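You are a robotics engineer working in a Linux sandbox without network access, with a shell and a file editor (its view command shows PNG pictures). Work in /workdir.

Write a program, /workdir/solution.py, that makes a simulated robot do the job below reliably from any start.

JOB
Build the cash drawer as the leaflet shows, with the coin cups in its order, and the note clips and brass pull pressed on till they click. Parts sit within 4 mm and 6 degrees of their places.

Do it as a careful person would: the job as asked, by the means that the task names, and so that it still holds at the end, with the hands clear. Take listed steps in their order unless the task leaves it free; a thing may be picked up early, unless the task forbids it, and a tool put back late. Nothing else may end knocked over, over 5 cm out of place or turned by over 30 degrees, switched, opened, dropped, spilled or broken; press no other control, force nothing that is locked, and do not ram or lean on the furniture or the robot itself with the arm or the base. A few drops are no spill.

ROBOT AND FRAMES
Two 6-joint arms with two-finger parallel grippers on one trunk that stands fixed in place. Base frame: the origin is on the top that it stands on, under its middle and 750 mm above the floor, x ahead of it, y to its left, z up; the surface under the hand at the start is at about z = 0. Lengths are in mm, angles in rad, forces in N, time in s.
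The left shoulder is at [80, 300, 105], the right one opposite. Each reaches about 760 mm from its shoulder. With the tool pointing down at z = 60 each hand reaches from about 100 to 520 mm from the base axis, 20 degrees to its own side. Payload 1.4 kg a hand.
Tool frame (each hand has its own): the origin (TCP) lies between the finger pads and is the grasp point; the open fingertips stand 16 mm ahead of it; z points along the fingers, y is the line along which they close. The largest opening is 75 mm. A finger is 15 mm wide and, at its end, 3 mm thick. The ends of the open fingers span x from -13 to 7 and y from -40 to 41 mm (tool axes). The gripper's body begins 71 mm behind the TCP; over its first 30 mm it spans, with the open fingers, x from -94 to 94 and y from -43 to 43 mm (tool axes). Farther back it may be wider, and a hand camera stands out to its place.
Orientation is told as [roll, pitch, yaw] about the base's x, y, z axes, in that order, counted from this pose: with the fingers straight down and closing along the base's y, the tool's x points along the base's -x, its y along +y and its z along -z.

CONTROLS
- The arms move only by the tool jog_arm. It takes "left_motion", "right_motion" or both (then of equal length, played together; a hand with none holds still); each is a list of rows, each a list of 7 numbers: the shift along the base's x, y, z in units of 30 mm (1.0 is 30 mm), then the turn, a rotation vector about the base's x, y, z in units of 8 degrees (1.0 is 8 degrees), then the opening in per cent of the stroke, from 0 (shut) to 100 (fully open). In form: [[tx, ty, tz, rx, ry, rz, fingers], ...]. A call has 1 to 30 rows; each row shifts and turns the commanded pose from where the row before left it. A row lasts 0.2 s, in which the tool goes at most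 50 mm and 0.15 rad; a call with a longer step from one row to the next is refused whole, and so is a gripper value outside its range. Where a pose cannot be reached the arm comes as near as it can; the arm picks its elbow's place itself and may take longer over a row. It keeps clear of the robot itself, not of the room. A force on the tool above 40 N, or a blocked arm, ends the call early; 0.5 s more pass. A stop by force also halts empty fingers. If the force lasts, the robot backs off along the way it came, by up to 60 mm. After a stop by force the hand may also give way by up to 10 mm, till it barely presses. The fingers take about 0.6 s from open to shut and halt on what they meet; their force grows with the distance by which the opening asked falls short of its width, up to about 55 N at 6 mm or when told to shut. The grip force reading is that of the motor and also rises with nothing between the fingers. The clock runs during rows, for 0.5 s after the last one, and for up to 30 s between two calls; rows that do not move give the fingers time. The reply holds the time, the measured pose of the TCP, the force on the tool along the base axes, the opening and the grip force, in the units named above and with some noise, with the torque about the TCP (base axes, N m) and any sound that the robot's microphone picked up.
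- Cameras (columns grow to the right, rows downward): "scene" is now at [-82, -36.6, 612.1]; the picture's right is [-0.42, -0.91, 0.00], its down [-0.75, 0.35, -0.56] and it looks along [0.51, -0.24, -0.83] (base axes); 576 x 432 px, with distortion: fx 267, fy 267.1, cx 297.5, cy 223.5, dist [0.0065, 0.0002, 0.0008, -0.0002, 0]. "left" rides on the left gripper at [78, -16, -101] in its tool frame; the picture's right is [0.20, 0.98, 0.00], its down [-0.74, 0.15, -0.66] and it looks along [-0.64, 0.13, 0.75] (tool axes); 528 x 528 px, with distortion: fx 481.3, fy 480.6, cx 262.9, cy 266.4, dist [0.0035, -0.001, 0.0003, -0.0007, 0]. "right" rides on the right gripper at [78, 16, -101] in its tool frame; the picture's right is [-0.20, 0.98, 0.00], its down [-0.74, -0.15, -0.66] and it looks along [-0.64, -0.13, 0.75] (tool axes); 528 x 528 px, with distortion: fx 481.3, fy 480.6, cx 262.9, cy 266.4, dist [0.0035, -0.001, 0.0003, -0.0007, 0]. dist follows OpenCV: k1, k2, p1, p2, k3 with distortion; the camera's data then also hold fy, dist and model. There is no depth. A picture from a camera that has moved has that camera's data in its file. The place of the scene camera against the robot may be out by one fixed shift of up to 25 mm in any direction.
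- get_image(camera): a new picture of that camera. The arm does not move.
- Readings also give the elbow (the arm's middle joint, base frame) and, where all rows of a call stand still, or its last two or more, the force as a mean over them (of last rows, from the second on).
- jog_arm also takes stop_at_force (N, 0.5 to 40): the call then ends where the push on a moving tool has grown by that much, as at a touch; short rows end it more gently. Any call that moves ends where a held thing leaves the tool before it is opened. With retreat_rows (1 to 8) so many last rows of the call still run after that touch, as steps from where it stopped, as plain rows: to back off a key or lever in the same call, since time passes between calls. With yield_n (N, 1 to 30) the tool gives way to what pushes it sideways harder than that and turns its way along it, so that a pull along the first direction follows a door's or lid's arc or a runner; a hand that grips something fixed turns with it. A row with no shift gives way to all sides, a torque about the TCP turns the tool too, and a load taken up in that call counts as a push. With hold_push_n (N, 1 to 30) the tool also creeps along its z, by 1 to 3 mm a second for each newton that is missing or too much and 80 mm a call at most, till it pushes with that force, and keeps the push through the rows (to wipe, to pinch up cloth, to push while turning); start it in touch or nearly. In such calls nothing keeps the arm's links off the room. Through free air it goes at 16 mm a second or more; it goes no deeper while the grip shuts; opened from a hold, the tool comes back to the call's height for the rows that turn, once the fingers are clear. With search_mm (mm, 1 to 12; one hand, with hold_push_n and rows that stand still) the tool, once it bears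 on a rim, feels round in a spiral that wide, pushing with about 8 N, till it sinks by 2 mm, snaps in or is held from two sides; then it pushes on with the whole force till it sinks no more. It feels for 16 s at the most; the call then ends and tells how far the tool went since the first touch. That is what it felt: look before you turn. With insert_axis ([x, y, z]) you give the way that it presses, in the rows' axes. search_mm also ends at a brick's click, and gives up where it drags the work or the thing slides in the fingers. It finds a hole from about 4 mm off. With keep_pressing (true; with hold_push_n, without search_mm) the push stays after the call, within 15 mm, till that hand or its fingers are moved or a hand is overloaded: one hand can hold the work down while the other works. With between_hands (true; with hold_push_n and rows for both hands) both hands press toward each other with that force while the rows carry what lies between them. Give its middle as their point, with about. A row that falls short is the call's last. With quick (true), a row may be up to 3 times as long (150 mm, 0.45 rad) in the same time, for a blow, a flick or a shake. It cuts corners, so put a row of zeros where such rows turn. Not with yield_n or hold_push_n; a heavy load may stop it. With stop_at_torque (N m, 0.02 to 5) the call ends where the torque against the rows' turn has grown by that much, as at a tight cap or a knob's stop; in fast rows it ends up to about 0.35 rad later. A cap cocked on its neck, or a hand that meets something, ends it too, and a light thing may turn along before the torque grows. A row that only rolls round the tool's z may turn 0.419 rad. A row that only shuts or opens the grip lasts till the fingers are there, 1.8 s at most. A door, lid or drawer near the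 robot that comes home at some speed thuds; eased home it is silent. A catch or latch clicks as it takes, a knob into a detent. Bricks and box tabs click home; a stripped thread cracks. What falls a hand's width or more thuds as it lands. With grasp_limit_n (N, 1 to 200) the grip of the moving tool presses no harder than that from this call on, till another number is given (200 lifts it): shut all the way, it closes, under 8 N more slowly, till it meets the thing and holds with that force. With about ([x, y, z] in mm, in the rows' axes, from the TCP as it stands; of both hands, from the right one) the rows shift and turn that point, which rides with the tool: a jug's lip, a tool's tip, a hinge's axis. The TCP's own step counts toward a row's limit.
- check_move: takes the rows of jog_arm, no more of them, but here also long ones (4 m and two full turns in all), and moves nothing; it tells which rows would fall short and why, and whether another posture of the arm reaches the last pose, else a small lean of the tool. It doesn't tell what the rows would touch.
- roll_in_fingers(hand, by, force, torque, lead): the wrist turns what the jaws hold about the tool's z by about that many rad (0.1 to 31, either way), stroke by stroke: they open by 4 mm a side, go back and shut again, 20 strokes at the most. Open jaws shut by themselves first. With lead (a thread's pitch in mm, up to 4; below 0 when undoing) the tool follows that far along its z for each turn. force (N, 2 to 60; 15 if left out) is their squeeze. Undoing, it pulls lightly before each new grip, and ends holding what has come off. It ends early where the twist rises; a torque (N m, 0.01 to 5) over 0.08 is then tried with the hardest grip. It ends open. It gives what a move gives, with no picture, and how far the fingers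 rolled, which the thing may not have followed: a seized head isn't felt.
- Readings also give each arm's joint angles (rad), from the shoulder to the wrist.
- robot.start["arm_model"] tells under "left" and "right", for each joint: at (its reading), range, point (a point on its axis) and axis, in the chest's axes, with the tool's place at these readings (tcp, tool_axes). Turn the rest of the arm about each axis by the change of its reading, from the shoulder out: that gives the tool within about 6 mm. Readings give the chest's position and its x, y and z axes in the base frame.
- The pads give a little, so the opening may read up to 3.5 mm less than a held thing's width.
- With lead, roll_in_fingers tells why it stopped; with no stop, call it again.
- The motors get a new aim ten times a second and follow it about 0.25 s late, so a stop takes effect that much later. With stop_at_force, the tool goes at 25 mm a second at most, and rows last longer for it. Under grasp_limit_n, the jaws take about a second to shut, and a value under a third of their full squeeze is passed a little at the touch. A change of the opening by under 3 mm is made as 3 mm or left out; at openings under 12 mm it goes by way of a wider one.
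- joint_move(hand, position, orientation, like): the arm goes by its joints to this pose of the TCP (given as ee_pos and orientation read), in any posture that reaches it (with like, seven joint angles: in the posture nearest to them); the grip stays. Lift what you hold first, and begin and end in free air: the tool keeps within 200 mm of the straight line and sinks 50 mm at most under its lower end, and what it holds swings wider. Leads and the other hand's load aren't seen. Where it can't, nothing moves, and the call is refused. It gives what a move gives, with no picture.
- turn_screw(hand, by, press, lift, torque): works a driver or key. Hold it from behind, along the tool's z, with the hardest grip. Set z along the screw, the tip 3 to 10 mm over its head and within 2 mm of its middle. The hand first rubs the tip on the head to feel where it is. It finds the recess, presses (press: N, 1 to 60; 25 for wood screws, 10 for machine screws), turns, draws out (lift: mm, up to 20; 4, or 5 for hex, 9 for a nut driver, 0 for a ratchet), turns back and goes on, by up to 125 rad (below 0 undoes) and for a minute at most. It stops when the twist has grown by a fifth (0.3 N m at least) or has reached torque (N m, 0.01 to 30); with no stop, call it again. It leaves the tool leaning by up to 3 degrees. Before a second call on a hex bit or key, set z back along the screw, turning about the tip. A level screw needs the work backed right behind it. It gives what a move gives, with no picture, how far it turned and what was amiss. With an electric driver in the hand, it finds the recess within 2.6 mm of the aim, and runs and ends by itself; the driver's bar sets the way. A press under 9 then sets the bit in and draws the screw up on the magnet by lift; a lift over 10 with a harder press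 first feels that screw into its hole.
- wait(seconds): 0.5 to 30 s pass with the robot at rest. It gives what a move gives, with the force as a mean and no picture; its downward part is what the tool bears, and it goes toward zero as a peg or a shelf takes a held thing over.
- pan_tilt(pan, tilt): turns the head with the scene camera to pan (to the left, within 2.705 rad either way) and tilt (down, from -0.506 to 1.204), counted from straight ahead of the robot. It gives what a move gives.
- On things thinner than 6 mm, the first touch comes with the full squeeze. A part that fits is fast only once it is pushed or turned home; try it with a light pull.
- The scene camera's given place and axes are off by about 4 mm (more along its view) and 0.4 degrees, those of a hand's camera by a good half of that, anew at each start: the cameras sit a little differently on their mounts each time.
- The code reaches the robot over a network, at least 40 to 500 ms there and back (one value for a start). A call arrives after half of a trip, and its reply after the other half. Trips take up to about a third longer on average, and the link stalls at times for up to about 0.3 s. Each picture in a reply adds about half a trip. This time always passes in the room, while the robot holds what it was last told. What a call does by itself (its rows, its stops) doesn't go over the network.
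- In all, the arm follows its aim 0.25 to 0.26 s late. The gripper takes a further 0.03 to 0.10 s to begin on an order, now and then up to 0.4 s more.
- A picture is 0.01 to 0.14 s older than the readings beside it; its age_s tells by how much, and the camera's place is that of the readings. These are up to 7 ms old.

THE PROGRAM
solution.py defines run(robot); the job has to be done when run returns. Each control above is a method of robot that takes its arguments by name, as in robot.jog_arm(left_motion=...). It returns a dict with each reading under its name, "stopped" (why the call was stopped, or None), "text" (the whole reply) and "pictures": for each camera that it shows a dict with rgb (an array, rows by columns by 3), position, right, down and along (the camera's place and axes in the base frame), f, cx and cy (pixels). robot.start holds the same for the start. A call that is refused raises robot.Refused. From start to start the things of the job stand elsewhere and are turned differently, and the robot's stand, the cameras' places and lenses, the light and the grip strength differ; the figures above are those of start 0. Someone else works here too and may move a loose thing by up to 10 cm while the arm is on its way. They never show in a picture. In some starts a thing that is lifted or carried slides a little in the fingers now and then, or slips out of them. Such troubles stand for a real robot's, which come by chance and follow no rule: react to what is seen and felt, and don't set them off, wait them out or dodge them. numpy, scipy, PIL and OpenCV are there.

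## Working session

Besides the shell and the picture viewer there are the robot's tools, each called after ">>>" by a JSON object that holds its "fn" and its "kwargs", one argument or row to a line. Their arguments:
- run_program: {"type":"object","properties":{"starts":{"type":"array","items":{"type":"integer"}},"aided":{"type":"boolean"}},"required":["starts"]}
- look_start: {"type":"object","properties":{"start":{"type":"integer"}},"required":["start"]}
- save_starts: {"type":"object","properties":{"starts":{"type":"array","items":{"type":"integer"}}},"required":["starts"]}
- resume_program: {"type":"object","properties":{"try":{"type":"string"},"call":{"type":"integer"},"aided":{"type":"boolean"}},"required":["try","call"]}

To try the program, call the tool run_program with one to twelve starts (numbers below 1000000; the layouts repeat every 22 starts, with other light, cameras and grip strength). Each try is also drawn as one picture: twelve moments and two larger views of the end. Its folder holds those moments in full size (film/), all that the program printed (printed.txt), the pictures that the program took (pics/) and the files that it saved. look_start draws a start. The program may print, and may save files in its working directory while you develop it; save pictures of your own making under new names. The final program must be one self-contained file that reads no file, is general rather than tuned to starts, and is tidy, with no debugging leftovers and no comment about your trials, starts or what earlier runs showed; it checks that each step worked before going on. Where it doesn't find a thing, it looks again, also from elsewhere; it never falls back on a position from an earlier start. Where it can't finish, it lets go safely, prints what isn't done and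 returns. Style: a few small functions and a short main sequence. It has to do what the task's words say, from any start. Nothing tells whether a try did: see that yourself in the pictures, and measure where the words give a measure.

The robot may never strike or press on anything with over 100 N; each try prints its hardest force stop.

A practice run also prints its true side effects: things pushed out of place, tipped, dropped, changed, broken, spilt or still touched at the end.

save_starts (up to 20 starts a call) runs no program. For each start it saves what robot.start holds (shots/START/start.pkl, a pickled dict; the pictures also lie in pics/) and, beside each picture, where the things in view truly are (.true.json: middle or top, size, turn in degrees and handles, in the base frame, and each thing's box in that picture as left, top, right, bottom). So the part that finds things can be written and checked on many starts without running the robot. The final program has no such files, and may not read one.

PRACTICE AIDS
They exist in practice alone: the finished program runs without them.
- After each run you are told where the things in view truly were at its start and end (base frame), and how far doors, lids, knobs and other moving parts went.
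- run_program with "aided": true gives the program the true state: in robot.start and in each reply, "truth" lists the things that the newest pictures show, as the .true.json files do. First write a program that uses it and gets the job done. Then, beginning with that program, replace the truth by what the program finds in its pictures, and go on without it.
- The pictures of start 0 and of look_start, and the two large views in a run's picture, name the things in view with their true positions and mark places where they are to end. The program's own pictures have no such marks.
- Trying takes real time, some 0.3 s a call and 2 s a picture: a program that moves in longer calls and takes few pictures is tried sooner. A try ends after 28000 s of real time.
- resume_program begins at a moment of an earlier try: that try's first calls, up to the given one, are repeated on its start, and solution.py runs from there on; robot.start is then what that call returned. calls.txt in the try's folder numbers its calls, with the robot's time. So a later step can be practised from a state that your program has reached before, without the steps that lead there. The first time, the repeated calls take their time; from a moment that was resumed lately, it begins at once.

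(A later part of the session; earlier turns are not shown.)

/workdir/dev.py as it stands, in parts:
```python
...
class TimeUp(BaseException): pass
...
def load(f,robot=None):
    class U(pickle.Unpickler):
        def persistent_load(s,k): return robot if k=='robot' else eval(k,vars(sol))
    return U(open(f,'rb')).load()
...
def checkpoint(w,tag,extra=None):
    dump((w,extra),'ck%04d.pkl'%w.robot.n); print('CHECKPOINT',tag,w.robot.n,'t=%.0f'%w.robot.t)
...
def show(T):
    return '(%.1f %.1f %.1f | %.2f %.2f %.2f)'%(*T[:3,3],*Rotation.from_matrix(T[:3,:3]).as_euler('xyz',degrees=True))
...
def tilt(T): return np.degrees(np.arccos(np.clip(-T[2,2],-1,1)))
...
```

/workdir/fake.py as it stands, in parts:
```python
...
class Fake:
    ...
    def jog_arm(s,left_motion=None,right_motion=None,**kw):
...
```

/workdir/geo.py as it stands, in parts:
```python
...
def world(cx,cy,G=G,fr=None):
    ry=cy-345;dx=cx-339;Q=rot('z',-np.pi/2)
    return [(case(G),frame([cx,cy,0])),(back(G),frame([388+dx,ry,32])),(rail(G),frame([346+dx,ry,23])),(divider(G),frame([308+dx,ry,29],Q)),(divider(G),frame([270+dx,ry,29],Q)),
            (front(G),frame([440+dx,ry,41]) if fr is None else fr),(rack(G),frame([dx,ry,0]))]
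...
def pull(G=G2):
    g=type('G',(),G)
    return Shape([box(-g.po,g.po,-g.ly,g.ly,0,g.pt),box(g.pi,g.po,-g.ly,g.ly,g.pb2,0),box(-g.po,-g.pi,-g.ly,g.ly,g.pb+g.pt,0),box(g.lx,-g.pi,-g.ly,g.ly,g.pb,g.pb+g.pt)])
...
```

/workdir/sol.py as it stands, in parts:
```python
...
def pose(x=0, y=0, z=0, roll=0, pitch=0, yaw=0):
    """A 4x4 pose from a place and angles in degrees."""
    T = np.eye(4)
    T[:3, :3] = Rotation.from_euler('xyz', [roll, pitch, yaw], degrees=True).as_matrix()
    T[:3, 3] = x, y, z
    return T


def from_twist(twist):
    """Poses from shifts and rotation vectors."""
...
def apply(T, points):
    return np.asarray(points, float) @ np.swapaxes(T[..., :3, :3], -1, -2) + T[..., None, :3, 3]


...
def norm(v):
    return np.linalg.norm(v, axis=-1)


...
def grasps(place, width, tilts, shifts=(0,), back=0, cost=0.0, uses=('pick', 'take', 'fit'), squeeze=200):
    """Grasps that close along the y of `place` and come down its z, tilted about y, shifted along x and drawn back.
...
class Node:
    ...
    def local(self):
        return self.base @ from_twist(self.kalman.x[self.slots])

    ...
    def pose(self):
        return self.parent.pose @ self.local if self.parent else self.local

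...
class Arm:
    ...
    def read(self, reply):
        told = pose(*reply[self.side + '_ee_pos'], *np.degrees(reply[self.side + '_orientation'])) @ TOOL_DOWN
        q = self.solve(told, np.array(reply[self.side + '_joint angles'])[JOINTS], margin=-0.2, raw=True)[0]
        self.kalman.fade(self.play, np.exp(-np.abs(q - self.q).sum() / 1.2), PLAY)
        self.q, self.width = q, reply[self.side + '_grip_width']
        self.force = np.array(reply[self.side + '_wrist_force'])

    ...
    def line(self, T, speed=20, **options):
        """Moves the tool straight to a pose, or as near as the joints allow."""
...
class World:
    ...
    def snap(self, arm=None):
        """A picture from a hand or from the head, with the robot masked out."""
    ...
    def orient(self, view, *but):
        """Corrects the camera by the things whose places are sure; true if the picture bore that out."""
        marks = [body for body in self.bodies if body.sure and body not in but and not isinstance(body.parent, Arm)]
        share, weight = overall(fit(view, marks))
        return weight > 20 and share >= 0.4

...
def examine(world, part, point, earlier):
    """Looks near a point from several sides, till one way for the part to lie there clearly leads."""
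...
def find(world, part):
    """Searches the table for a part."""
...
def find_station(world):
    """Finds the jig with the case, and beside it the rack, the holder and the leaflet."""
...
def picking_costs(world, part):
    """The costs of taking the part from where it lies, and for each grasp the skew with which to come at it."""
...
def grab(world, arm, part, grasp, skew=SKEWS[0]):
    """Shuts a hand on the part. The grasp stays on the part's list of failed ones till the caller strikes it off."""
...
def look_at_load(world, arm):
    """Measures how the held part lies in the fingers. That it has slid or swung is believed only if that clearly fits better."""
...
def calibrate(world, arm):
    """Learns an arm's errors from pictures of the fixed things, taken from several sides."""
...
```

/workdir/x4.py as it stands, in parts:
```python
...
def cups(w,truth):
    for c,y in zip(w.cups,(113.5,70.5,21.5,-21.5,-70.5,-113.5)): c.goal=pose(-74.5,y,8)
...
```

>>> {"fn": "run_program", "kwargs": {
  "starts": [2,24,46,68,90,112,134,156,178,200,222],
  "aided": true
}}

```text
start 2: the program ran to its end; ended at 151 s after 47 calls; force stops 0; side effects: none; picture: runs/049_start2/film.png
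truly, at the start (base frame, mm): notched cross rail middle [296.0, -510.0, 23.0], turned -90.0 degrees; drawer divider middle [220.0, -510.0, 29.0], turned -90.0 degrees; drawer divider middle [258.0, -510.0, 29.0], turned -90.0 degrees; grooved back board middle [338.0, -510.0, 32.0], turned -90.0 degrees; oak drawer front middle [390.0, -510.0, 41.0], turned -90.0 degrees; coin cup middle [114.0, 41.0, 27.0], turned 51.0 degrees; coin cup middle [181.0, 185.0, 27.0], turned 17.0 degrees; coin cup middle [-13.0, 106.0, 27.0], turned -19.0 degrees; coin cup middle [69.0, -122.0, 27.0], turned -69.0 degrees; coin cup middle [282.0, 151.0, 27.0], turned -31.0 degrees; coin cup middle [240.0, 68.0, 27.0], turned -87.0 degrees; note clip middle [376.0, 200.0, 34.0], turned -90.0 degrees; note clip middle [376.0, 150.0, 34.0], turned -90.0 degrees; note clip middle [349.0, 34.0, 13.0], turned 72.0 degrees; brass edge pull middle [287.0, 258.0, 9.0], turned 177.0 degrees; yellow plug middle [290.0, 330.0, 7.0], turned -93.0 degrees
truly, at the end (base frame, mm): notched cross rail middle [296.0, -510.0, 23.0], turned -90.0 degrees; drawer divider middle [220.0, -510.0, 29.0], turned -90.0 degrees; drawer divider middle [258.0, -510.0, 29.0], turned -90.0 degrees; grooved back board middle [338.0, -510.0, 32.0], turned -90.0 degrees; oak drawer front middle [390.0, -510.0, 41.0], turned -90.0 degrees; coin cup middle [114.0, 41.0, 27.0], turned 51.0 degrees; coin cup middle [181.0, 185.0, 27.0], turned 17.0 degrees; coin cup middle [-13.0, 106.0, 27.0], turned -19.0 degrees; coin cup middle [69.0, -122.0, 27.0], turned -69.0 degrees; coin cup middle [282.0, 151.0, 27.0], turned -31.0 degrees; coin cup middle [240.0, 68.0, 27.0], turned -87.0 degrees; note clip middle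 [376.0, 200.0, 34.0], turned -90.0 degrees; note clip middle [376.0, 150.0, 34.0], turned -90.0 degrees; note clip middle [349.0, 34.0, 13.0], turned 72.0 degrees; brass edge pull middle [287.0, 258.0, 9.0], turned 177.0 degrees; blue lead middle [188.0, 455.0, 3.0]
Not fitted: back board, cross rail, divider, divider, oak front, red cup, green cup, blue cup, yellow cup, black cup, white cup, note clip, note clip, note clip, brass pull
END t=151 calls=47 real=319 cpu=54 mem=267

start 24: the program ran to its end; ended at 180 s after 51 calls; force stops 0; side effects: none; picture: runs/049_start24/film.png
truly, at the start (base frame, mm): notched cross rail middle [296.0, -510.0, 23.0], turned -90.0 degrees; drawer divider middle [220.0, -510.0, 29.0], turned -90.0 degrees; drawer divider middle [258.0, -510.0, 29.0], turned -90.0 degrees; grooved back board middle [338.0, -510.0, 32.0], turned -90.0 degrees; oak drawer front middle [390.0, -510.0, 41.0], turned -90.0 degrees; coin cup middle [114.0, 41.0, 27.0], turned 51.0 degrees; coin cup middle [181.0, 185.0, 27.0], turned 17.0 degrees; coin cup middle [-13.0, 106.0, 27.0], turned -19.0 degrees; coin cup middle [69.0, -122.0, 27.0], turned -69.0 degrees; coin cup middle [282.0, 151.0, 27.0], turned -31.0 degrees; coin cup middle [240.0, 68.0, 27.0], turned -87.0 degrees; note clip middle [376.0, 200.0, 34.0], turned -90.0 degrees; note clip middle [376.0, 150.0, 34.0], turned -90.0 degrees; note clip middle [349.0, 34.0, 13.0], turned 72.0 degrees; brass edge pull middle [287.0, 258.0, 9.0], turned 177.0 degrees; yellow plug middle [290.0, 330.0, 7.0], turned -93.0 degrees
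truly, at the end (base frame, mm): notched cross rail middle [296.0, -510.0, 23.0], turned -90.0 degrees; drawer divider middle [220.0, -510.0, 29.0], turned -90.0 degrees; drawer divider middle [258.0, -510.0, 29.0], turned -90.0 degrees; grooved back board middle [338.0, -510.0, 32.0], turned -90.0 degrees; oak drawer front middle [390.0, -510.0, 41.0], turned -90.0 degrees; coin cup middle [114.0, 41.0, 27.0], turned 51.0 degrees; coin cup middle [181.0, 185.0, 27.0], turned 17.0 degrees; coin cup middle [-13.0, 106.0, 27.0], turned -19.0 degrees; coin cup middle [69.0, -122.0, 27.0], turned -69.0 degrees; coin cup middle [282.0, 151.0, 27.0], turned -31.0 degrees; coin cup middle [240.0, 68.0, 27.0], turned -87.0 degrees; note clip middle [376.0, 200.0, 34.0], turned -90.0 degrees; note clip middle [376.0, 150.0, 34.0], turned -90.0 degrees; note clip middle [349.0, 34.0, 13.0], turned 72.0 degrees; brass edge pull middle [287.0, 258.0, 9.0], turned 177.0 degrees; blue lead middle [188.0, 455.0, 3.0]
Not fitted: back board, cross rail, divider, divider, oak front, red cup, green cup, blue cup, yellow cup, black cup, white cup, note clip, note clip, note clip, brass pull
END t=180 calls=51 real=354 cpu=65 mem=265

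start 46: the program ran to its end; ended at 155 s after 50 calls; force stops 0; side effects: none; picture: runs/049_start46/film.png
truly, at the start (base frame, mm): notched cross rail middle [296.0, -510.0, 23.0], turned -90.0 degrees; drawer divider middle [220.0, -510.0, 29.0], turned -90.0 degrees; drawer divider middle [258.0, -510.0, 29.0], turned -90.0 degrees; grooved back board middle [338.0, -510.0, 32.0], turned -90.0 degrees; oak drawer front middle [390.0, -510.0, 41.0], turned -90.0 degrees; coin cup middle [114.0, 41.0, 27.0], turned 51.0 degrees; coin cup middle [181.0, 185.0, 27.0], turned 17.0 degrees; coin cup middle [-13.0, 106.0, 27.0], turned -19.0 degrees; coin cup middle [69.0, -122.0, 27.0], turned -69.0 degrees; coin cup middle [282.0, 151.0, 27.0], turned -31.0 degrees; coin cup middle [240.0, 68.0, 27.0], turned -87.0 degrees; note clip middle [376.0, 200.0, 34.0], turned -90.0 degrees; note clip middle [376.0, 150.0, 34.0], turned -90.0 degrees; note clip middle [349.0, 34.0, 13.0], turned 72.0 degrees; brass edge pull middle [287.0, 258.0, 9.0], turned 177.0 degrees; yellow plug middle [290.0, 330.0, 7.0], turned -93.0 degrees
truly, at the end (base frame, mm): notched cross rail middle [296.0, -510.0, 23.0], turned -90.0 degrees; drawer divider middle [220.0, -510.0, 29.0], turned -90.0 degrees; drawer divider middle [258.0, -510.0, 29.0], turned -90.0 degrees; grooved back board middle [338.0, -510.0, 32.0], turned -90.0 degrees; oak drawer front middle [390.0, -510.0, 41.0], turned -90.0 degrees; coin cup middle [114.0, 41.0, 27.0], turned 51.0 degrees; coin cup middle [181.0, 185.0, 27.0], turned 17.0 degrees; coin cup middle [-13.0, 106.0, 27.0], turned -19.0 degrees; coin cup middle [69.0, -122.0, 27.0], turned -69.0 degrees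; coin cup middle [282.0, 151.0, 27.0], turned -31.0 degrees; coin cup middle [240.0, 68.0, 27.0], turned -87.0 degrees; note clip middle [376.0, 200.0, 34.0], turned -90.0 degrees; note clip middle [376.0, 150.0, 34.0], turned -90.0 degrees; note clip middle [349.0, 34.0, 13.0], turned 72.0 degrees; brass edge pull middle [287.0, 258.0, 9.0], turned 177.0 degrees; blue lead middle [188.0, 455.0, 3.0]
Not fitted: back board, cross rail, divider, divider, oak front, red cup, green cup, blue cup, yellow cup, black cup, white cup, note clip, note clip, note clip, brass pull
END t=155 calls=50 real=331 cpu=60 mem=265

start 68: the program ran to its end; ended at 122 s after 41 calls; force stops 1, the hardest at 46 N; side effects: none; picture: runs/049_start68/film.png
truly, at the start (base frame, mm): notched cross rail middle [296.0, -510.0, 23.0], turned -90.0 degrees; drawer divider middle [220.0, -510.0, 29.0], turned -90.0 degrees; drawer divider middle [258.0, -510.0, 29.0], turned -90.0 degrees; grooved back board middle [338.0, -510.0, 32.0], turned -90.0 degrees; oak drawer front middle [390.0, -510.0, 41.0], turned -90.0 degrees; coin cup middle [114.0, 41.0, 27.0], turned 51.0 degrees; coin cup middle [181.0, 185.0, 27.0], turned 17.0 degrees; coin cup middle [-13.0, 106.0, 27.0], turned -19.0 degrees; coin cup middle [69.0, -122.0, 27.0], turned -69.0 degrees; coin cup middle [282.0, 151.0, 27.0], turned -31.0 degrees; coin cup middle [240.0, 68.0, 27.0], turned -87.0 degrees; note clip middle [376.0, 200.0, 34.0], turned -90.0 degrees; note clip middle [376.0, 150.0, 34.0], turned -90.0 degrees; note clip middle [349.0, 34.0, 13.0], turned 72.0 degrees; brass edge pull middle [287.0, 258.0, 9.0], turned 177.0 degrees; yellow plug middle [290.0, 330.0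, 7.0], turned -93.0 degrees
truly, at the end (base frame, mm): notched cross rail middle [296.0, -510.0, 23.0], turned -90.0 degrees; drawer divider middle [220.0, -510.0, 29.0], turned -90.0 degrees; drawer divider middle [258.0, -510.0, 29.0], turned -90.0 degrees; grooved back board middle [338.0, -510.0, 32.0], turned -90.0 degrees; oak drawer front middle [390.0, -510.0, 41.0], turned -90.0 degrees; coin cup middle [114.0, 41.0, 27.0], turned 51.0 degrees; coin cup middle [181.0, 185.0, 27.0], turned 17.0 degrees; coin cup middle [-13.0, 106.0, 27.0], turned -19.0 degrees; coin cup middle [69.0, -122.0, 27.0], turned -69.0 degrees; coin cup middle [282.0, 151.0, 27.0], turned -31.0 degrees; coin cup middle [240.0, 68.0, 27.0], turned -87.0 degrees; note clip middle [376.0, 200.0, 34.0], turned -90.0 degrees; note clip middle [376.0, 150.0, 34.0], turned -90.0 degrees; note clip middle [349.0, 34.0, 13.0], turned 72.0 degrees; brass edge pull middle [287.0, 258.0, 9.0], turned 177.0 degrees; blue lead middle [188.0, 455.0, 3.0]
Not fitted: back board, cross rail, divider, divider, oak front, red cup, green cup, blue cup, yellow cup, black cup, white cup, note clip, note clip, note clip, brass pull
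END t=122 calls=41 real=246 cpu=40 mem=261

start 90: the program ran to its end; ended at 178 s after 50 calls; force stops 0; side effects: none; picture: runs/049_start90/film.png
truly, at the start (base frame, mm): notched cross rail middle [296.0, -510.0, 23.0], turned -90.0 degrees; drawer divider middle [220.0, -510.0, 29.0], turned -90.0 degrees; drawer divider middle [258.0, -510.0, 29.0], turned -90.0 degrees; grooved back board middle [338.0, -510.0, 32.0], turned -90.0 degrees; oak drawer front middle [390.0, -510.0, 41.0], turned -90.0 degrees; coin cup middle [114.0, 41.0, 27.0], turned 51.0 degrees; coin cup middle [181.0, 185.0, 27.0], turned 17.0 degrees; coin cup middle [-13.0, 106.0, 27.0], turned -19.0 degrees; coin cup middle [69.0, -122.0, 27.0], turned -69.0 degrees; coin cup middle [282.0, 151.0, 27.0], turned -31.0 degrees; coin cup middle [240.0, 68.0, 27.0], turned -87.0 degrees; note clip middle [376.0, 200.0, 34.0], turned -90.0 degrees; note clip middle [376.0, 150.0, 34.0], turned -90.0 degrees; note clip middle [349.0, 34.0, 13.0], turned 72.0 degrees; brass edge pull middle [287.0, 258.0, 9.0], turned 177.0 degrees; yellow plug middle [290.0, 330.0, 7.0], turned -93.0 degrees
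truly, at the end (base frame, mm): notched cross rail middle [296.0, -510.0, 23.0], turned -90.0 degrees; drawer divider middle [220.0, -510.0, 29.0], turned -90.0 degrees; drawer divider middle [258.0, -510.0, 29.0], turned -90.0 degrees; grooved back board middle [338.0, -510.0, 32.0], turned -90.0 degrees; oak drawer front middle [390.0, -510.0, 41.0], turned -90.0 degrees; coin cup middle [114.0, 41.0, 27.0], turned 51.0 degrees; coin cup middle [181.0, 185.0, 27.0], turned 17.0 degrees; coin cup middle [-13.0, 106.0, 27.0], turned -19.0 degrees; coin cup middle [69.0, -122.0, 27.0], turned -69.0 degrees; coin cup middle [282.0, 151.0, 27.0], turned -31.0 degrees; coin cup middle [240.0, 68.0, 27.0], turned -87.0 degrees; note clip middle [376.0, 200.0, 34.0], turned -90.0 degrees; note clip middle [376.0, 150.0, 34.0], turned -90.0 degrees; note clip middle [349.0, 34.0, 13.0], turned 72.0 degrees; brass edge pull middle [287.0, 258.0, 9.0], turned 177.0 degrees; blue lead middle [188.0, 455.0, 3.0]
Not fitted: back board, cross rail, divider, divider, oak front, red cup, green cup, blue cup, yellow cup, black cup, white cup, note clip, note clip, note clip, brass pull
END t=178 calls=50 real=362 cpu=64 mem=269

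start 112: the program ran to its end; ended at 121 s after 47 calls; force stops 1, the hardest at 40 N; side effects: till clip2 is still touched; picture: runs/049_start112/film.png
truly, at the start (base frame, mm): notched cross rail middle [296.0, -510.0, 23.0], turned -90.0 degrees; drawer divider middle [220.0, -510.0, 29.0], turned -90.0 degrees; drawer divider middle [258.0, -510.0, 29.0], turned -90.0 degrees; grooved back board middle [338.0, -510.0, 32.0], turned -90.0 degrees; oak drawer front middle [390.0, -510.0, 41.0], turned -90.0 degrees; coin cup middle [114.0, 41.0, 27.0], turned 51.0 degrees; coin cup middle [181.0, 185.0, 27.0], turned 17.0 degrees; coin cup middle [-13.0, 106.0, 27.0], turned -19.0 degrees; coin cup middle [69.0, -122.0, 27.0], turned -69.0 degrees; coin cup middle [282.0, 151.0, 27.0], turned -31.0 degrees; coin cup middle [240.0, 68.0, 27.0], turned -87.0 degrees; note clip middle [376.0, 200.0, 34.0], turned -90.0 degrees; note clip middle [376.0, 150.0, 34.0], turned -90.0 degrees; note clip middle [349.0, 34.0, 13.0], turned 72.0 degrees; brass edge pull middle [287.0, 258.0, 9.0], turned 177.0 degrees; yellow plug middle [290.0, 330.0, 7.0], turned -93.0 degrees
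truly, at the end (base frame, mm): notched cross rail middle [296.0, -510.0, 23.0], turned -90.0 degrees; drawer divider middle [220.0, -510.0, 29.0], turned -90.0 degrees; drawer divider middle [258.0, -510.0, 29.0], turned -90.0 degrees; grooved back board middle [338.0, -510.0, 32.0], turned -90.0 degrees; oak drawer front middle [390.0, -510.0, 41.0], turned -90.0 degrees; coin cup middle [114.0, 41.0, 27.0], turned 51.0 degrees; coin cup middle [181.0, 185.0, 27.0], turned 17.0 degrees; coin cup middle [-13.0, 106.0, 27.0], turned -19.0 degrees; coin cup middle [69.0, -122.0, 27.0], turned -69.0 degrees; coin cup middle [282.0, 151.0, 27.0], turned -31.0 degrees; coin cup middle [240.0, 68.0, 27.0], turned -87.0 degrees; note clip middle [376.0, 200.0, 34.0], turned -90.0 degrees; note clip middle [376.0, 150.0, 34.0], turned -90.0 degrees; note clip middle [352.0, 29.0, 25.0], turned -169.0 degrees; brass edge pull middle [287.0, 258.0, 9.0], turned 177.0 degrees; cash drawer case middle [289.0, -165.0, 30.0], turned -90.0 degrees
TIME UP
END t=121 calls=47 real=271 cpu=42 mem=262

start 134: the program ran to its end; ended at 168 s after 61 calls; force stops 0; side effects: none; picture: runs/049_start134/film.png
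truly, at the start (base frame, mm): notched cross rail middle [296.0, -510.0, 23.0], turned -90.0 degrees; drawer divider middle [220.0, -510.0, 29.0], turned -90.0 degrees; drawer divider middle [258.0, -510.0, 29.0], turned -90.0 degrees; grooved back board middle [338.0, -510.0, 32.0], turned -90.0 degrees; oak drawer front middle [390.0, -510.0, 41.0], turned -90.0 degrees; coin cup middle [114.0, 41.0, 27.0], turned 51.0 degrees; coin cup middle [181.0, 185.0, 27.0], turned 17.0 degrees; coin cup middle [-13.0, 106.0, 27.0], turned -19.0 degrees; coin cup middle [69.0, -122.0, 27.0], turned -69.0 degrees; coin cup middle [282.0, 151.0, 27.0], turned -31.0 degrees; coin cup middle [240.0, 68.0, 27.0], turned -87.0 degrees; note clip middle [376.0, 200.0, 34.0], turned -90.0 degrees; note clip middle [376.0, 150.0, 34.0], turned -90.0 degrees; note clip middle [349.0, 34.0, 13.0], turned 72.0 degrees; brass edge pull middle [287.0, 258.0, 9.0], turned 177.0 degrees; yellow plug middle [290.0, 330.0, 7.0], turned -93.0 degrees
truly, at the end (base frame, mm): notched cross rail middle [296.0, -510.0, 23.0], turned -90.0 degrees; drawer divider middle [220.0, -510.0, 29.0], turned -90.0 degrees; drawer divider middle [258.0, -510.0, 29.0], turned -90.0 degrees; grooved back board middle [338.0, -510.0, 32.0], turned -90.0 degrees; oak drawer front middle [390.0, -510.0, 41.0], turned -90.0 degrees; coin cup middle [114.0, 41.0, 27.0], turned 51.0 degrees; coin cup middle [181.0, 185.0, 27.0], turned 17.0 degrees; coin cup middle [-13.0, 106.0, 27.0], turned -19.0 degrees; coin cup middle [69.0, -122.0, 27.0], turned -69.0 degrees; coin cup middle [282.0, 151.0, 27.0], turned -31.0 degrees; coin cup middle [240.0, 68.0, 27.0], turned -87.0 degrees; note clip middle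 [376.0, 200.0, 34.0], turned -90.0 degrees; note clip middle [376.0, 150.0, 34.0], turned -90.0 degrees; note clip middle [349.0, 34.0, 13.0], turned 72.0 degrees; brass edge pull middle [287.0, 258.0, 9.0], turned 177.0 degrees; blue lead middle [188.0, 455.0, 3.0]
Not fitted: back board, cross rail, divider, divider, oak front, red cup, green cup, blue cup, yellow cup, black cup, white cup, note clip, note clip, note clip, brass pull
END t=168 calls=61 real=345 cpu=58 mem=262

start 156: the program ran to its end; ended at 146 s after 47 calls; force stops 0; side effects: none; picture: runs/049_start156/film.png
truly, at the start (base frame, mm): notched cross rail middle [296.0, -510.0, 23.0], turned -90.0 degrees; drawer divider middle [220.0, -510.0, 29.0], turned -90.0 degrees; drawer divider middle [258.0, -510.0, 29.0], turned -90.0 degrees; grooved back board middle [338.0, -510.0, 32.0], turned -90.0 degrees; oak drawer front middle [390.0, -510.0, 41.0], turned -90.0 degrees; coin cup middle [114.0, 41.0, 27.0], turned 51.0 degrees; coin cup middle [181.0, 185.0, 27.0], turned 17.0 degrees; coin cup middle [-13.0, 106.0, 27.0], turned -19.0 degrees; coin cup middle [69.0, -122.0, 27.0], turned -69.0 degrees; coin cup middle [282.0, 151.0, 27.0], turned -31.0 degrees; coin cup middle [240.0, 68.0, 27.0], turned -87.0 degrees; note clip middle [376.0, 200.0, 34.0], turned -90.0 degrees; note clip middle [376.0, 150.0, 34.0], turned -90.0 degrees; note clip middle [349.0, 34.0, 13.0], turned 72.0 degrees; brass edge pull middle [287.0, 258.0, 9.0], turned 177.0 degrees; yellow plug middle [290.0, 330.0, 7.0], turned -93.0 degrees
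truly, at the end (base frame, mm): notched cross rail middle [296.0, -510.0, 23.0], turned -90.0 degrees; drawer divider middle [220.0, -510.0, 29.0], turned -90.0 degrees; drawer divider middle [258.0, -510.0, 29.0], turned -90.0 degrees; grooved back board middle [338.0, -510.0, 32.0], turned -90.0 degrees; oak drawer front middle [390.0, -510.0, 41.0], turned -90.0 degrees; coin cup middle [114.0, 41.0, 27.0], turned 51.0 degrees; coin cup middle [181.0, 185.0, 27.0], turned 17.0 degrees; coin cup middle [-13.0, 106.0, 27.0], turned -19.0 degrees; coin cup middle [69.0, -122.0, 27.0], turned -69.0 degrees; coin cup middle [282.0, 151.0, 27.0], turned -31.0 degrees; coin cup middle [240.0, 68.0, 27.0], turned -87.0 degrees; note clip middle [376.0, 200.0, 34.0], turned -90.0 degrees; note clip middle [376.0, 150.0, 34.0], turned -90.0 degrees; note clip middle [349.0, 34.0, 13.0], turned 72.0 degrees; brass edge pull middle [287.0, 258.0, 9.0], turned 177.0 degrees; blue lead middle [188.0, 455.0, 3.0]
Not fitted: back board, cross rail, divider, divider, oak front, red cup, green cup, blue cup, yellow cup, black cup, white cup, note clip, note clip, note clip, brass pull
END t=146 calls=47 real=308 cpu=60 mem=266

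start 178: the program ran to its end; ended at 152 s after 47 calls; force stops 0; side effects: none; picture: runs/049_start178/film.png
truly, at the start (base frame, mm): notched cross rail middle [296.0, -510.0, 23.0], turned -90.0 degrees; drawer divider middle [220.0, -510.0, 29.0], turned -90.0 degrees; drawer divider middle [258.0, -510.0, 29.0], turned -90.0 degrees; grooved back board middle [338.0, -510.0, 32.0], turned -90.0 degrees; oak drawer front middle [390.0, -510.0, 41.0], turned -90.0 degrees; coin cup middle [114.0, 41.0, 27.0], turned 51.0 degrees; coin cup middle [181.0, 185.0, 27.0], turned 17.0 degrees; coin cup middle [-13.0, 106.0, 27.0], turned -19.0 degrees; coin cup middle [69.0, -122.0, 27.0], turned -69.0 degrees; coin cup middle [282.0, 151.0, 27.0], turned -31.0 degrees; coin cup middle [240.0, 68.0, 27.0], turned -87.0 degrees; note clip middle [376.0, 200.0, 34.0], turned -90.0 degrees; note clip middle [376.0, 150.0, 34.0], turned -90.0 degrees; note clip middle [349.0, 34.0, 13.0], turned 72.0 degrees; brass edge pull middle [287.0, 258.0, 9.0], turned 177.0 degrees; yellow plug middle [290.0, 330.0, 7.0], turned -93.0 degrees
truly, at the end (base frame, mm): notched cross rail middle [296.0, -510.0, 23.0], turned -90.0 degrees; drawer divider middle [220.0, -510.0, 29.0], turned -90.0 degrees; drawer divider middle [258.0, -510.0, 29.0], turned -90.0 degrees; grooved back board middle [338.0, -510.0, 32.0], turned -90.0 degrees; oak drawer front middle [390.0, -510.0, 41.0], turned -90.0 degrees; coin cup middle [114.0, 41.0, 27.0], turned 51.0 degrees; coin cup middle [181.0, 185.0, 27.0], turned 17.0 degrees; coin cup middle [-13.0, 106.0, 27.0], turned -19.0 degrees; coin cup middle [69.0, -122.0, 27.0], turned -69.0 degrees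; coin cup middle [282.0, 151.0, 27.0], turned -31.0 degrees; coin cup middle [240.0, 68.0, 27.0], turned -87.0 degrees; note clip middle [376.0, 200.0, 34.0], turned -90.0 degrees; note clip middle [376.0, 150.0, 34.0], turned -90.0 degrees; note clip middle [349.0, 34.0, 13.0], turned 72.0 degrees; brass edge pull middle [287.0, 258.0, 9.0], turned 177.0 degrees; blue lead middle [188.0, 455.0, 3.0]
Not fitted: back board, cross rail, divider, divider, oak front, red cup, green cup, blue cup, yellow cup, black cup, white cup, note clip, note clip, note clip, brass pull
END t=152 calls=47 real=314 cpu=57 mem=271

start 200: the program ran to its end; ended at 162 s after 49 calls; force stops 0; side effects: none; picture: runs/049_start200/film.png
truly, at the start (base frame, mm): notched cross rail middle [296.0, -510.0, 23.0], turned -90.0 degrees; drawer divider middle [220.0, -510.0, 29.0], turned -90.0 degrees; drawer divider middle [258.0, -510.0, 29.0], turned -90.0 degrees; grooved back board middle [338.0, -510.0, 32.0], turned -90.0 degrees; oak drawer front middle [390.0, -510.0, 41.0], turned -90.0 degrees; coin cup middle [114.0, 41.0, 27.0], turned 51.0 degrees; coin cup middle [181.0, 185.0, 27.0], turned 17.0 degrees; coin cup middle [-13.0, 106.0, 27.0], turned -19.0 degrees; coin cup middle [69.0, -122.0, 27.0], turned -69.0 degrees; coin cup middle [282.0, 151.0, 27.0], turned -31.0 degrees; coin cup middle [240.0, 68.0, 27.0], turned -87.0 degrees; note clip middle [376.0, 200.0, 34.0], turned -90.0 degrees; note clip middle [376.0, 150.0, 34.0], turned -90.0 degrees; note clip middle [349.0, 34.0, 13.0], turned 72.0 degrees; brass edge pull middle [287.0, 258.0, 9.0], turned 177.0 degrees; yellow plug middle [290.0, 330.0, 7.0], turned -93.0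 degrees
truly, at the end (base frame, mm): notched cross rail middle [296.0, -510.0, 23.0], turned -90.0 degrees; drawer divider middle [220.0, -510.0, 29.0], turned -90.0 degrees; drawer divider middle [258.0, -510.0, 29.0], turned -90.0 degrees; grooved back board middle [338.0, -510.0, 32.0], turned -90.0 degrees; oak drawer front middle [390.0, -510.0, 41.0], turned -90.0 degrees; coin cup middle [114.0, 41.0, 27.0], turned 51.0 degrees; coin cup middle [181.0, 185.0, 27.0], turned 17.0 degrees; coin cup middle [-13.0, 106.0, 27.0], turned -19.0 degrees; coin cup middle [69.0, -122.0, 27.0], turned -69.0 degrees; coin cup middle [282.0, 151.0, 27.0], turned -31.0 degrees; coin cup middle [240.0, 68.0, 27.0], turned -87.0 degrees; note clip middle [376.0, 200.0, 34.0], turned -90.0 degrees; note clip middle [376.0, 150.0, 34.0], turned -90.0 degrees; note clip middle [349.0, 34.0, 13.0], turned 72.0 degrees; brass edge pull middle [287.0, 258.0, 9.0], turned 177.0 degrees; blue lead middle [188.0, 455.0, 3.0]
Not fitted: back board, cross rail, divider, divider, oak front, red cup, green cup, blue cup, yellow cup, black cup, white cup, note clip, note clip, note clip, brass pull
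END t=162 calls=49 real=331 cpu=60 mem=262

start 222: the program ran to its end; ended at 173 s after 53 calls; force stops 0; side effects: none; picture: runs/049_start222/film.png
truly, at the start (base frame, mm): notched cross rail middle [296.0, -510.0, 23.0], turned -90.0 degrees; drawer divider middle [220.0, -510.0, 29.0], turned -90.0 degrees; drawer divider middle [258.0, -510.0, 29.0], turned -90.0 degrees; grooved back board middle [338.0, -510.0, 32.0], turned -90.0 degrees; oak drawer front middle [390.0, -510.0, 41.0], turned -90.0 degrees; coin cup middle [114.0, 41.0, 27.0], turned 51.0 degrees; coin cup middle [181.0, 185.0, 27.0], turned 17.0 degrees; coin cup middle [-13.0, 106.0, 27.0], turned -19.0 degrees; coin cup middle [69.0, -122.0, 27.0], turned -69.0 degrees; coin cup middle [282.0, 151.0, 27.0], turned -31.0 degrees; coin cup middle [240.0, 68.0, 27.0], turned -87.0 degrees; note clip middle [376.0, 200.0, 34.0], turned -90.0 degrees; note clip middle [376.0, 150.0, 34.0], turned -90.0 degrees; note clip middle [349.0, 34.0, 13.0], turned 72.0 degrees; brass edge pull middle [287.0, 258.0, 9.0], turned 177.0 degrees; yellow plug middle [290.0, 330.0, 7.0], turned -93.0 degrees
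truly, at the end (base frame, mm): notched cross rail middle [296.0, -510.0, 23.0], turned -90.0 degrees; drawer divider middle [220.0, -510.0, 29.0], turned -90.0 degrees; drawer divider middle [258.0, -510.0, 29.0], turned -90.0 degrees; grooved back board middle [338.0, -510.0, 32.0], turned -90.0 degrees; oak drawer front middle [390.0, -510.0, 41.0], turned -90.0 degrees; coin cup middle [114.0, 41.0, 27.0], turned 51.0 degrees; coin cup middle [181.0, 185.0, 27.0], turned 17.0 degrees; coin cup middle [-13.0, 106.0, 27.0], turned -19.0 degrees; coin cup middle [69.0, -122.0, 27.0], turned -69.0 degrees; coin cup middle [262.0, 191.0, 27.0], turned -28.0 degrees; coin cup middle [240.0, 68.0, 27.0], turned -87.0 degrees; note clip middle [376.0, 200.0, 34.0], turned -90.0 degrees; note clip middle [376.0, 150.0, 34.0], turned -90.0 degrees; note clip middle [349.0, 34.0, 13.0], turned 72.0 degrees; brass edge pull middle [287.0, 258.0, 9.0], turned 177.0 degrees; blue lead middle [188.0, 455.0, 3.0]
Not fitted: back board, cross rail, divider, divider, oak front, red cup, green cup, blue cup, yellow cup, black cup, white cup, note clip, note clip, note clip, brass pull
END t=173 calls=53 real=350 cpu=60 mem=262
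```

```bash
cd /workdir; for s in 2 24 68 112 222; do echo == $s; grep -v 'fit ' runs/049_start$s/log.txt | cut -c1-260 | tail -18; done
```

```text
== 2
  right b [ 8.36 -4.39 -3.25] d [ 0.2  -0.3  -0.18  1.63 -0.73  2.31] k [-0.18 -0.37 -0.04 -0.09 -0.04  0.04] mount [-0.69  0.26 -2.98 -0.12 -0.06  0.02]
  left b [ 7.97 -1.27 -0.81] d [-0.66 -0.11  0.22  1.78 -0.69 -1.35] k [ 0.06 -0.28 -0.13 -0.38 -0.03  0.11] mount [ 0.15  2.15  2.04 -0.18 -0.1  -0.1 ]
 examine [347.3   31.73  15.  ] [32]
  weigh 34 0.54/59 score 21 rival 13 (261.3 92.4 54.1 | -7.59 -0.81 107.37) 
  weigh 36 0.59/64 score 24 rival 24 (214.5 76.4 53.3 | 4.85 -6.22 -86.26) 
  weigh 38 0.66/61 score 34 rival 27 (196.0 53.9 53.5 | -7.71 -5.80 -169.09) 
  weigh 40 0.58/49 score 14 rival 13 (251.9 83.9 14.7 | 175.25 -35.86 -141.41) 
  weigh 42 0.68/59 score 39 rival 35 (280.8 65.1 58.4 | -1.71 -3.70 5.12) 
CLIP (0.0 -50.0 50.0 | 0.00 0.00 -0.00)
GRASP 46 25.6 3.0516486298945242 10.700000000000033 0
Stopped: it is not where it was
Not fitted: back board, cross rail, divider, divider, oak front, red cup, green cup, blue cup, yellow cup, black cup, white cup, note clip, note clip, note clip, brass pull
END t=151 calls=47 real=319 cpu=54 mem=267
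== 24
  right b [ 2.06 -2.92  3.17] d [ 0.11 -0.04  0.46  0.65 -1.1   2.5 ] k [-0.    0.04  0.14  0.03 -0.11  0.05] mount [ 0.15 -1.58 -2.48 -0.17 -0.07 -0.06]
  left b [ 6.59 -0.03  1.75] d [-0.51 -0.17  0.71  1.46 -0.76 -1.72] k [ 0.08 -0.17 -0.1  -0.3  -0.04  0.15] mount [-0.25 -0.69 -0.64 -0.14 -0.12 -0.07]
 examine [345.01  31.85  15.  ] [33]
  weigh 35 0.55/58 score 19 rival 19 (258.2 44.1 21.7 | -86.63 -1.22 26.21) 
  weigh 37 0.48/37 score 23 rival 21 (230.5 85.1 56.0 | 1.09 -6.73 148.51) 
  weigh 39 0.57/35 score 23 rival 22 (234.6 58.7 55.0 | -2.18 -4.50 -158.23) 
  weigh 41 0.47/47 score 7 rival 7 (264.1 79.7 15.5 | -163.59 36.81 6.29) 
  weigh 44 0.60/46 score 23 rival 20 (279.9 82.4 53.8 | -6.79 0.51 5.78) 
  weigh 46 0.64/28 score 21 rival 21 (222.2 112.8 55.2 | -3.29 1.83 94.78) 
CLIP (0.0 -50.0 50.0 | 0.00 0.00 -0.00)
GRASP 46 25.6 3.0515126123905625 10.69999999999993 0
Stopped: it is not where it was
Not fitted: back board, cross rail, divider, divider, oak front, red cup, green cup, blue cup, yellow cup, black cup, white cup, note clip, note clip, note clip, brass pull
END t=180 calls=51 real=354 cpu=65 mem=265
== 68
  right b [ 9.93 -5.71 -4.91] d [-0.18 -0.47 -0.33  1.99 -1.23  2.65] k [-0.06 -0.67 -0.07 -0.36 -0.18  0.06] mount [ 0.04  0.85  2.74 -0.21 -0.31 -0.24]
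  left b [ 8.91 -2.03  2.93] d [-0.47  0.3   0.63  1.03 -0.57 -1.59] k [ 0.02 -0.42  0.11 -0.05 -0.16  0.04] mount [ 2.76 -0.47 -2.62 -0.08  0.09 -0.12]
 examine [348.07  29.35  15.  ] [32]
  weigh 34 0.77/54 score 28 rival 17 (392.8 15.7 11.7 | -90.36 -1.28 -39.68) 
  weigh 36 0.59/69 score 25 rival 15 (237.0 76.6 64.6 | 6.50 -12.96 177.62) 
  weigh 38 0.28/27 score 10 rival 6 (238.9 66.0 48.3 | -2.42 1.12 -52.13) 
CLIP (-25.2 -130.2 4.6 | -90.73 1.10 -41.38)
GRASP 0 25.6 inf 89.85059528875969 0
   [39] stops so far: 1, the hardest at 46 N / stopped in row 30 (left hand): the force on the tool passed its limit at 46 N (the readings are from after the stop); the commanded pose is now the measured one
FOLLOW FAILED from [ 0.59 -0.07  1.85  1.22  1.34  2.  ] to [ 0.03  1.    1.56  1.04  0.07 -0.44] at [ 0.1   0.6   1.51  1.52  0.21 -0.14] cmd [ 0.1   0.6   1.51  1.52  0.21 -0.14] (370.9 108.3 170.9 | -100.40 -20.33 173.03)
TRAVEL FAILED the left arm was stopped: stopped in row 30 (left hand): the force on the tool passed its limit at 46 N (the readings are from after the stop); the commanded pose is now the measured one [39] left [ 0.1   0.6   1.51  1.52  0.21 -0.14] (370.9 108.
Stopped: the left arm was stopped: stopped in row 30 (left hand): the force on the tool passed its limit at 46 N (the readings are from after the stop); the commanded pose is now the measured one
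   [40] stops so far: 1, the hardest at 46 N
   [41] stops so far: 1, the hardest at 46 N
Not fitted: back board, cross rail, divider, divider, oak front, red cup, green cup, blue cup, yellow cup, black cup, white cup, note clip, note clip, note clip, brass pull
END t=122 calls=41 real=246 cpu=40 mem=261
== 112
  right b [ 8.09 -3.44 -7.99] d [ 0.1  -0.27 -1.45  3.17 -1.14  2.58] k [-0.05  0.09 -0.07 -0.15 -0.13  0.13] mount [ 0.62  1.39  1.34 -0.37 -0.18 -0.16]
  left b [ 6.93 -1.46 -0.37] d [-0.71 -0.11  0.25  1.78 -0.68 -1.24] k [-0.05 -0.29 -0.13 -0.24 -0.15  0.15] mount [-0.22 -0.2  -0.54 -0.15  0.01  0.03]
 examine [346.85  31.75  15.  ] [32]
  weigh 34 0.77/53 score 28 rival 19 (391.2 18.8 12.1 | -90.27 -0.91 -39.56) 
  weigh 36 0.48/69 score 20 rival 19 (241.1 76.3 57.7 | 1.99 -9.28 178.37) 
  weigh 38 0.82/50 score 26 rival 25 (391.8 20.0 11.9 | -90.34 -0.40 -40.33) 
CLIP (-25.9 -129.6 12.7 | -90.05 -0.01 -40.51)
GRASP 24 7.8 0.20227022663276648 0.05184084250836819 0
   over [42] T(-2.2 0.5 0.3|22 t90) C(-47.5 -0.8)
 hold [45] width 6.7 (1.0 -0.6 -0.2 | 0.17 -0.11 -0.36)
CHECKPOINT held 45 t=120
   [46] stops so far: 1, the hardest at 40 N / stopped in row 4 (left hand): the force on the tool passed its limit at 40 N (the readings are from after the stop); the commanded pose is now the measured one
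FOLLOW FAILED from [0.77 0.47 1.66 0.98 1.58 0.8 ] to [0.82 0.36 1.63 1.12 1.58 0.85] at [0.78 0.44 1.65 1.   1.61 0.81] cmd [0.78 0.44 1.65 1.   1.61 0.81] (296.4 39.9 31.6 | 179.47 1.08 -178.94)
RESULT 1 failed the left arm was stopped: stopped in row 4 (left hand): the force on the tool passed its limit at 40 N (the readings are from after the stop); the commanded pose is now the measured one
TIME UP
END t=121 calls=47 real=271 cpu=42 mem=262
== 222
  right b [ 5.99 -2.54  0.83] d [-0.27 -0.1   0.43  0.95 -1.13  1.99] k [-0.09  0.34 -0.    0.09 -0.21  0.05] mount [ 0.15 -1.65 -2.61 -0.14 -0.19 -0.17]
  left b [ 6.51 -0.48  4.26] d [-0.71  0.02  0.55  1.47 -0.7  -1.66] k [-0.01 -0.07 -0.02 -0.4  -0.16  0.19] mount [ 0.59  0.39 -1.79 -0.21 -0.11 -0.13]
 examine [346.45  30.61  15.  ] [35]
  weigh 37 0.56/64 score 23 rival 17 (259.8 94.8 57.4 | -9.08 -0.66 107.54) 
  weigh 39 0.52/69 score 26 rival 22 (211.9 78.7 60.2 | -6.90 4.70 100.28) 
  weigh 41 0.66/41 score 31 rival 25 (186.1 61.1 54.5 | -3.96 -3.48 -172.42) 
  weigh 43 0.49/39 score 15 rival 12 (221.1 60.4 45.4 | 0.34 4.34 177.38) 
  weigh 45 0.60/47 score 29 rival 26 (187.2 85.9 49.6 | 4.97 3.39 150.91) 
  weigh 48 0.55/31 score 21 rival 19 (223.4 119.4 56.5 | -6.37 -1.34 118.86) 
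CLIP (0.0 -50.0 50.0 | 0.00 0.00 0.00)
GRASP 46 25.6 3.052034372497938 10.7 0
Stopped: it is not where it was
Not fitted: back board, cross rail, divider, divider, oak front, red cup, green cup, blue cup, yellow cup, black cup, white cup, note clip, note clip, note clip, brass pull
END t=173 calls=53 real=350 cpu=60 mem=262
```

```bash
cd /workdir; tail -4 runs/049_start112/calls.txt | cut -c1-900; cat > x34.py <<'E'
from dev import *
ims=[]
for n in sys.argv[2:]:
    w,a,pic=load('runs/%s/v%04d.pkl'%(sys.argv[1],int(n))); im=cv2.imdecode(pic['rgb'],1)[::-1,::-1,::-1]; ims.append(im)
cv2.imwrite('tmp/b.png',cv2.hconcat(ims))
E
python x34.py 049_start112 42 47; ls runs/049_start112/film
```

```text
44 118.1 s jog_arm
45 119.5 s jog_arm
46 121.0 s jog_arm
47 121.1 s get_image
00_0s.png
01_9s.png
02_17s.png
03_21s.png
04_38s.png
05_45s.png
06_57s.png
07_65s.png
08_86s.png
09_99s.png
10_118s.png
11_121s.png
```

View /workdir/tmp/b.png

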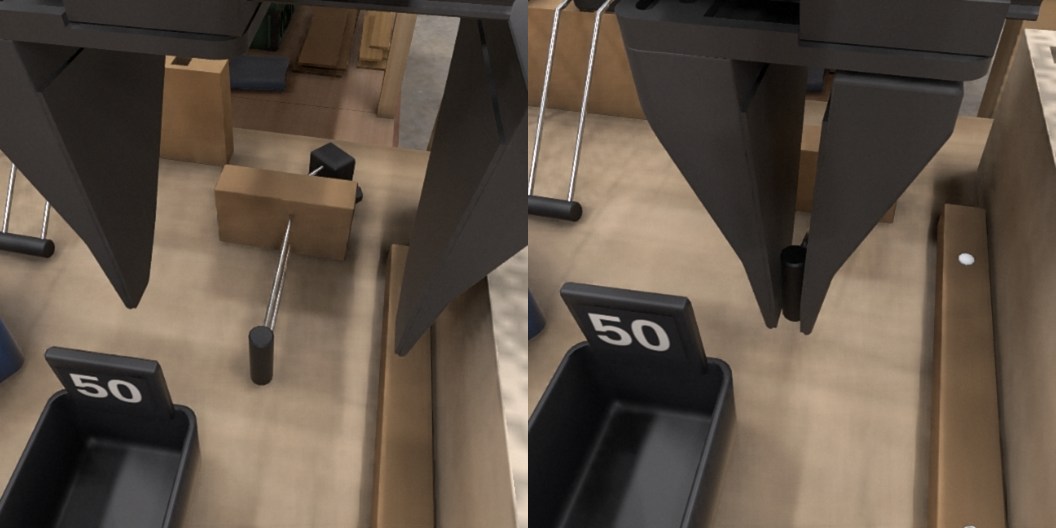

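```bash
cd /workdir; cat > hook.py <<'E'
START=int(os.getcwd().split('start')[1].split('_')[0]); V=START//22
def ready(world):
    for arm in world.arms: arm.line(pose(-60,0,110)@arm.pose,30,free=True)
    find_station(world)
    for arm in world.arms[::-1]: calibrate(world,arm)
    world.pull.known=False
    clip=world.clips[2]; clip.known=False
    for c in world.clips[:2]: c.sure=True
    for c in world.cups[4],world.cups[2]: find(world,c)
    assert examine(world,clip,apply(world.holder.pose,[[-70,-118,15]])[0],[]); clip.sure=True
    print('CLIP',show(inv(world.holder.pose)@clip.pose))
    costs,sk=picking_costs(world,clip); k=costs[0].argmin(); g=CLIP.grasps[k]; arm=world.arms[0]
    print('GRASP',k,g.width,costs[0,k],tilt(clip.pose@g.pose),sk[0,k]); assert costs[0,k]<9
    if V%6==4: g.squeeze=12
    grab(world,arm,clip,g,SKEWS[sk[0,k]]); checkpoint(world,'held'); print('F0',arm.force,show(arm.pose))
    d=np.diff(apply(clip.pose,[[-21.1,0,7.3],[-81.7,0,-46.1]]),axis=0)[0]; d[2]=0; d/=norm(d); up=np.array([0,0,1.])
    T=arm.pose; bend=apply(clip.pose,[[-21.1,0,7.3]])[0]
    def go(X,v):
        try: arm.line(X,v)
        finally: print('  AT',at(world),'want',X[:3,3]-T[:3,3],'rel',arm.pose[:3,3]-T[:3,3],'F',arm.force,arm.width)
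    def turn(a): return pose(*bend)@from_twist(np.r_[0,0,0,np.cross(d,up)*np.radians(a)])@pose(*-bend)
    try:
        if V%6 in(0,4):
            for z in range(3,40,3): go(pose(*z*up)@T,3)
        if V%6==1:
            for x in 3,6,9: go(pose(*x*d)@T,3)
            for z in range(3,40,3): go(pose(*9*d+z*up)@T,3)
        if V%6==2:
            for a in range(3,34,3): go(pose(*a/8*up)@turn(a)@T,3)
            for z in range(8,40,4): go(pose(*z*up)@turn(33)@T,3)
        if V%6==3:
            r=world.robot.jog_arm(left_motion=[[0,0,2.5,0,0,0,0],[0]*7],quick=True); arm.read(r); arm.command=arm.q; print('  AT rel',arm.pose[:3,3]-T[:3,3],'F',arm.force,arm.width)
        if V%6==5:
            for x in -3,-6: go(pose(*x*d)@T,3)
            for z in range(3,40,3): go(pose(*-6*d+z*up)@T,3)
        look_at_load(world,arm); print('RESULT',V%6,'held',show(clip.local@g.pose))
    except Trouble as e:
        print('RESULT',V%6,'failed',str(e)[:60]); world.orient(world.snap(arm))
    raise TimeUp()
sol.get_ready=ready
E
cp hook.py clip_hook.py
```

```text
(no output)
```

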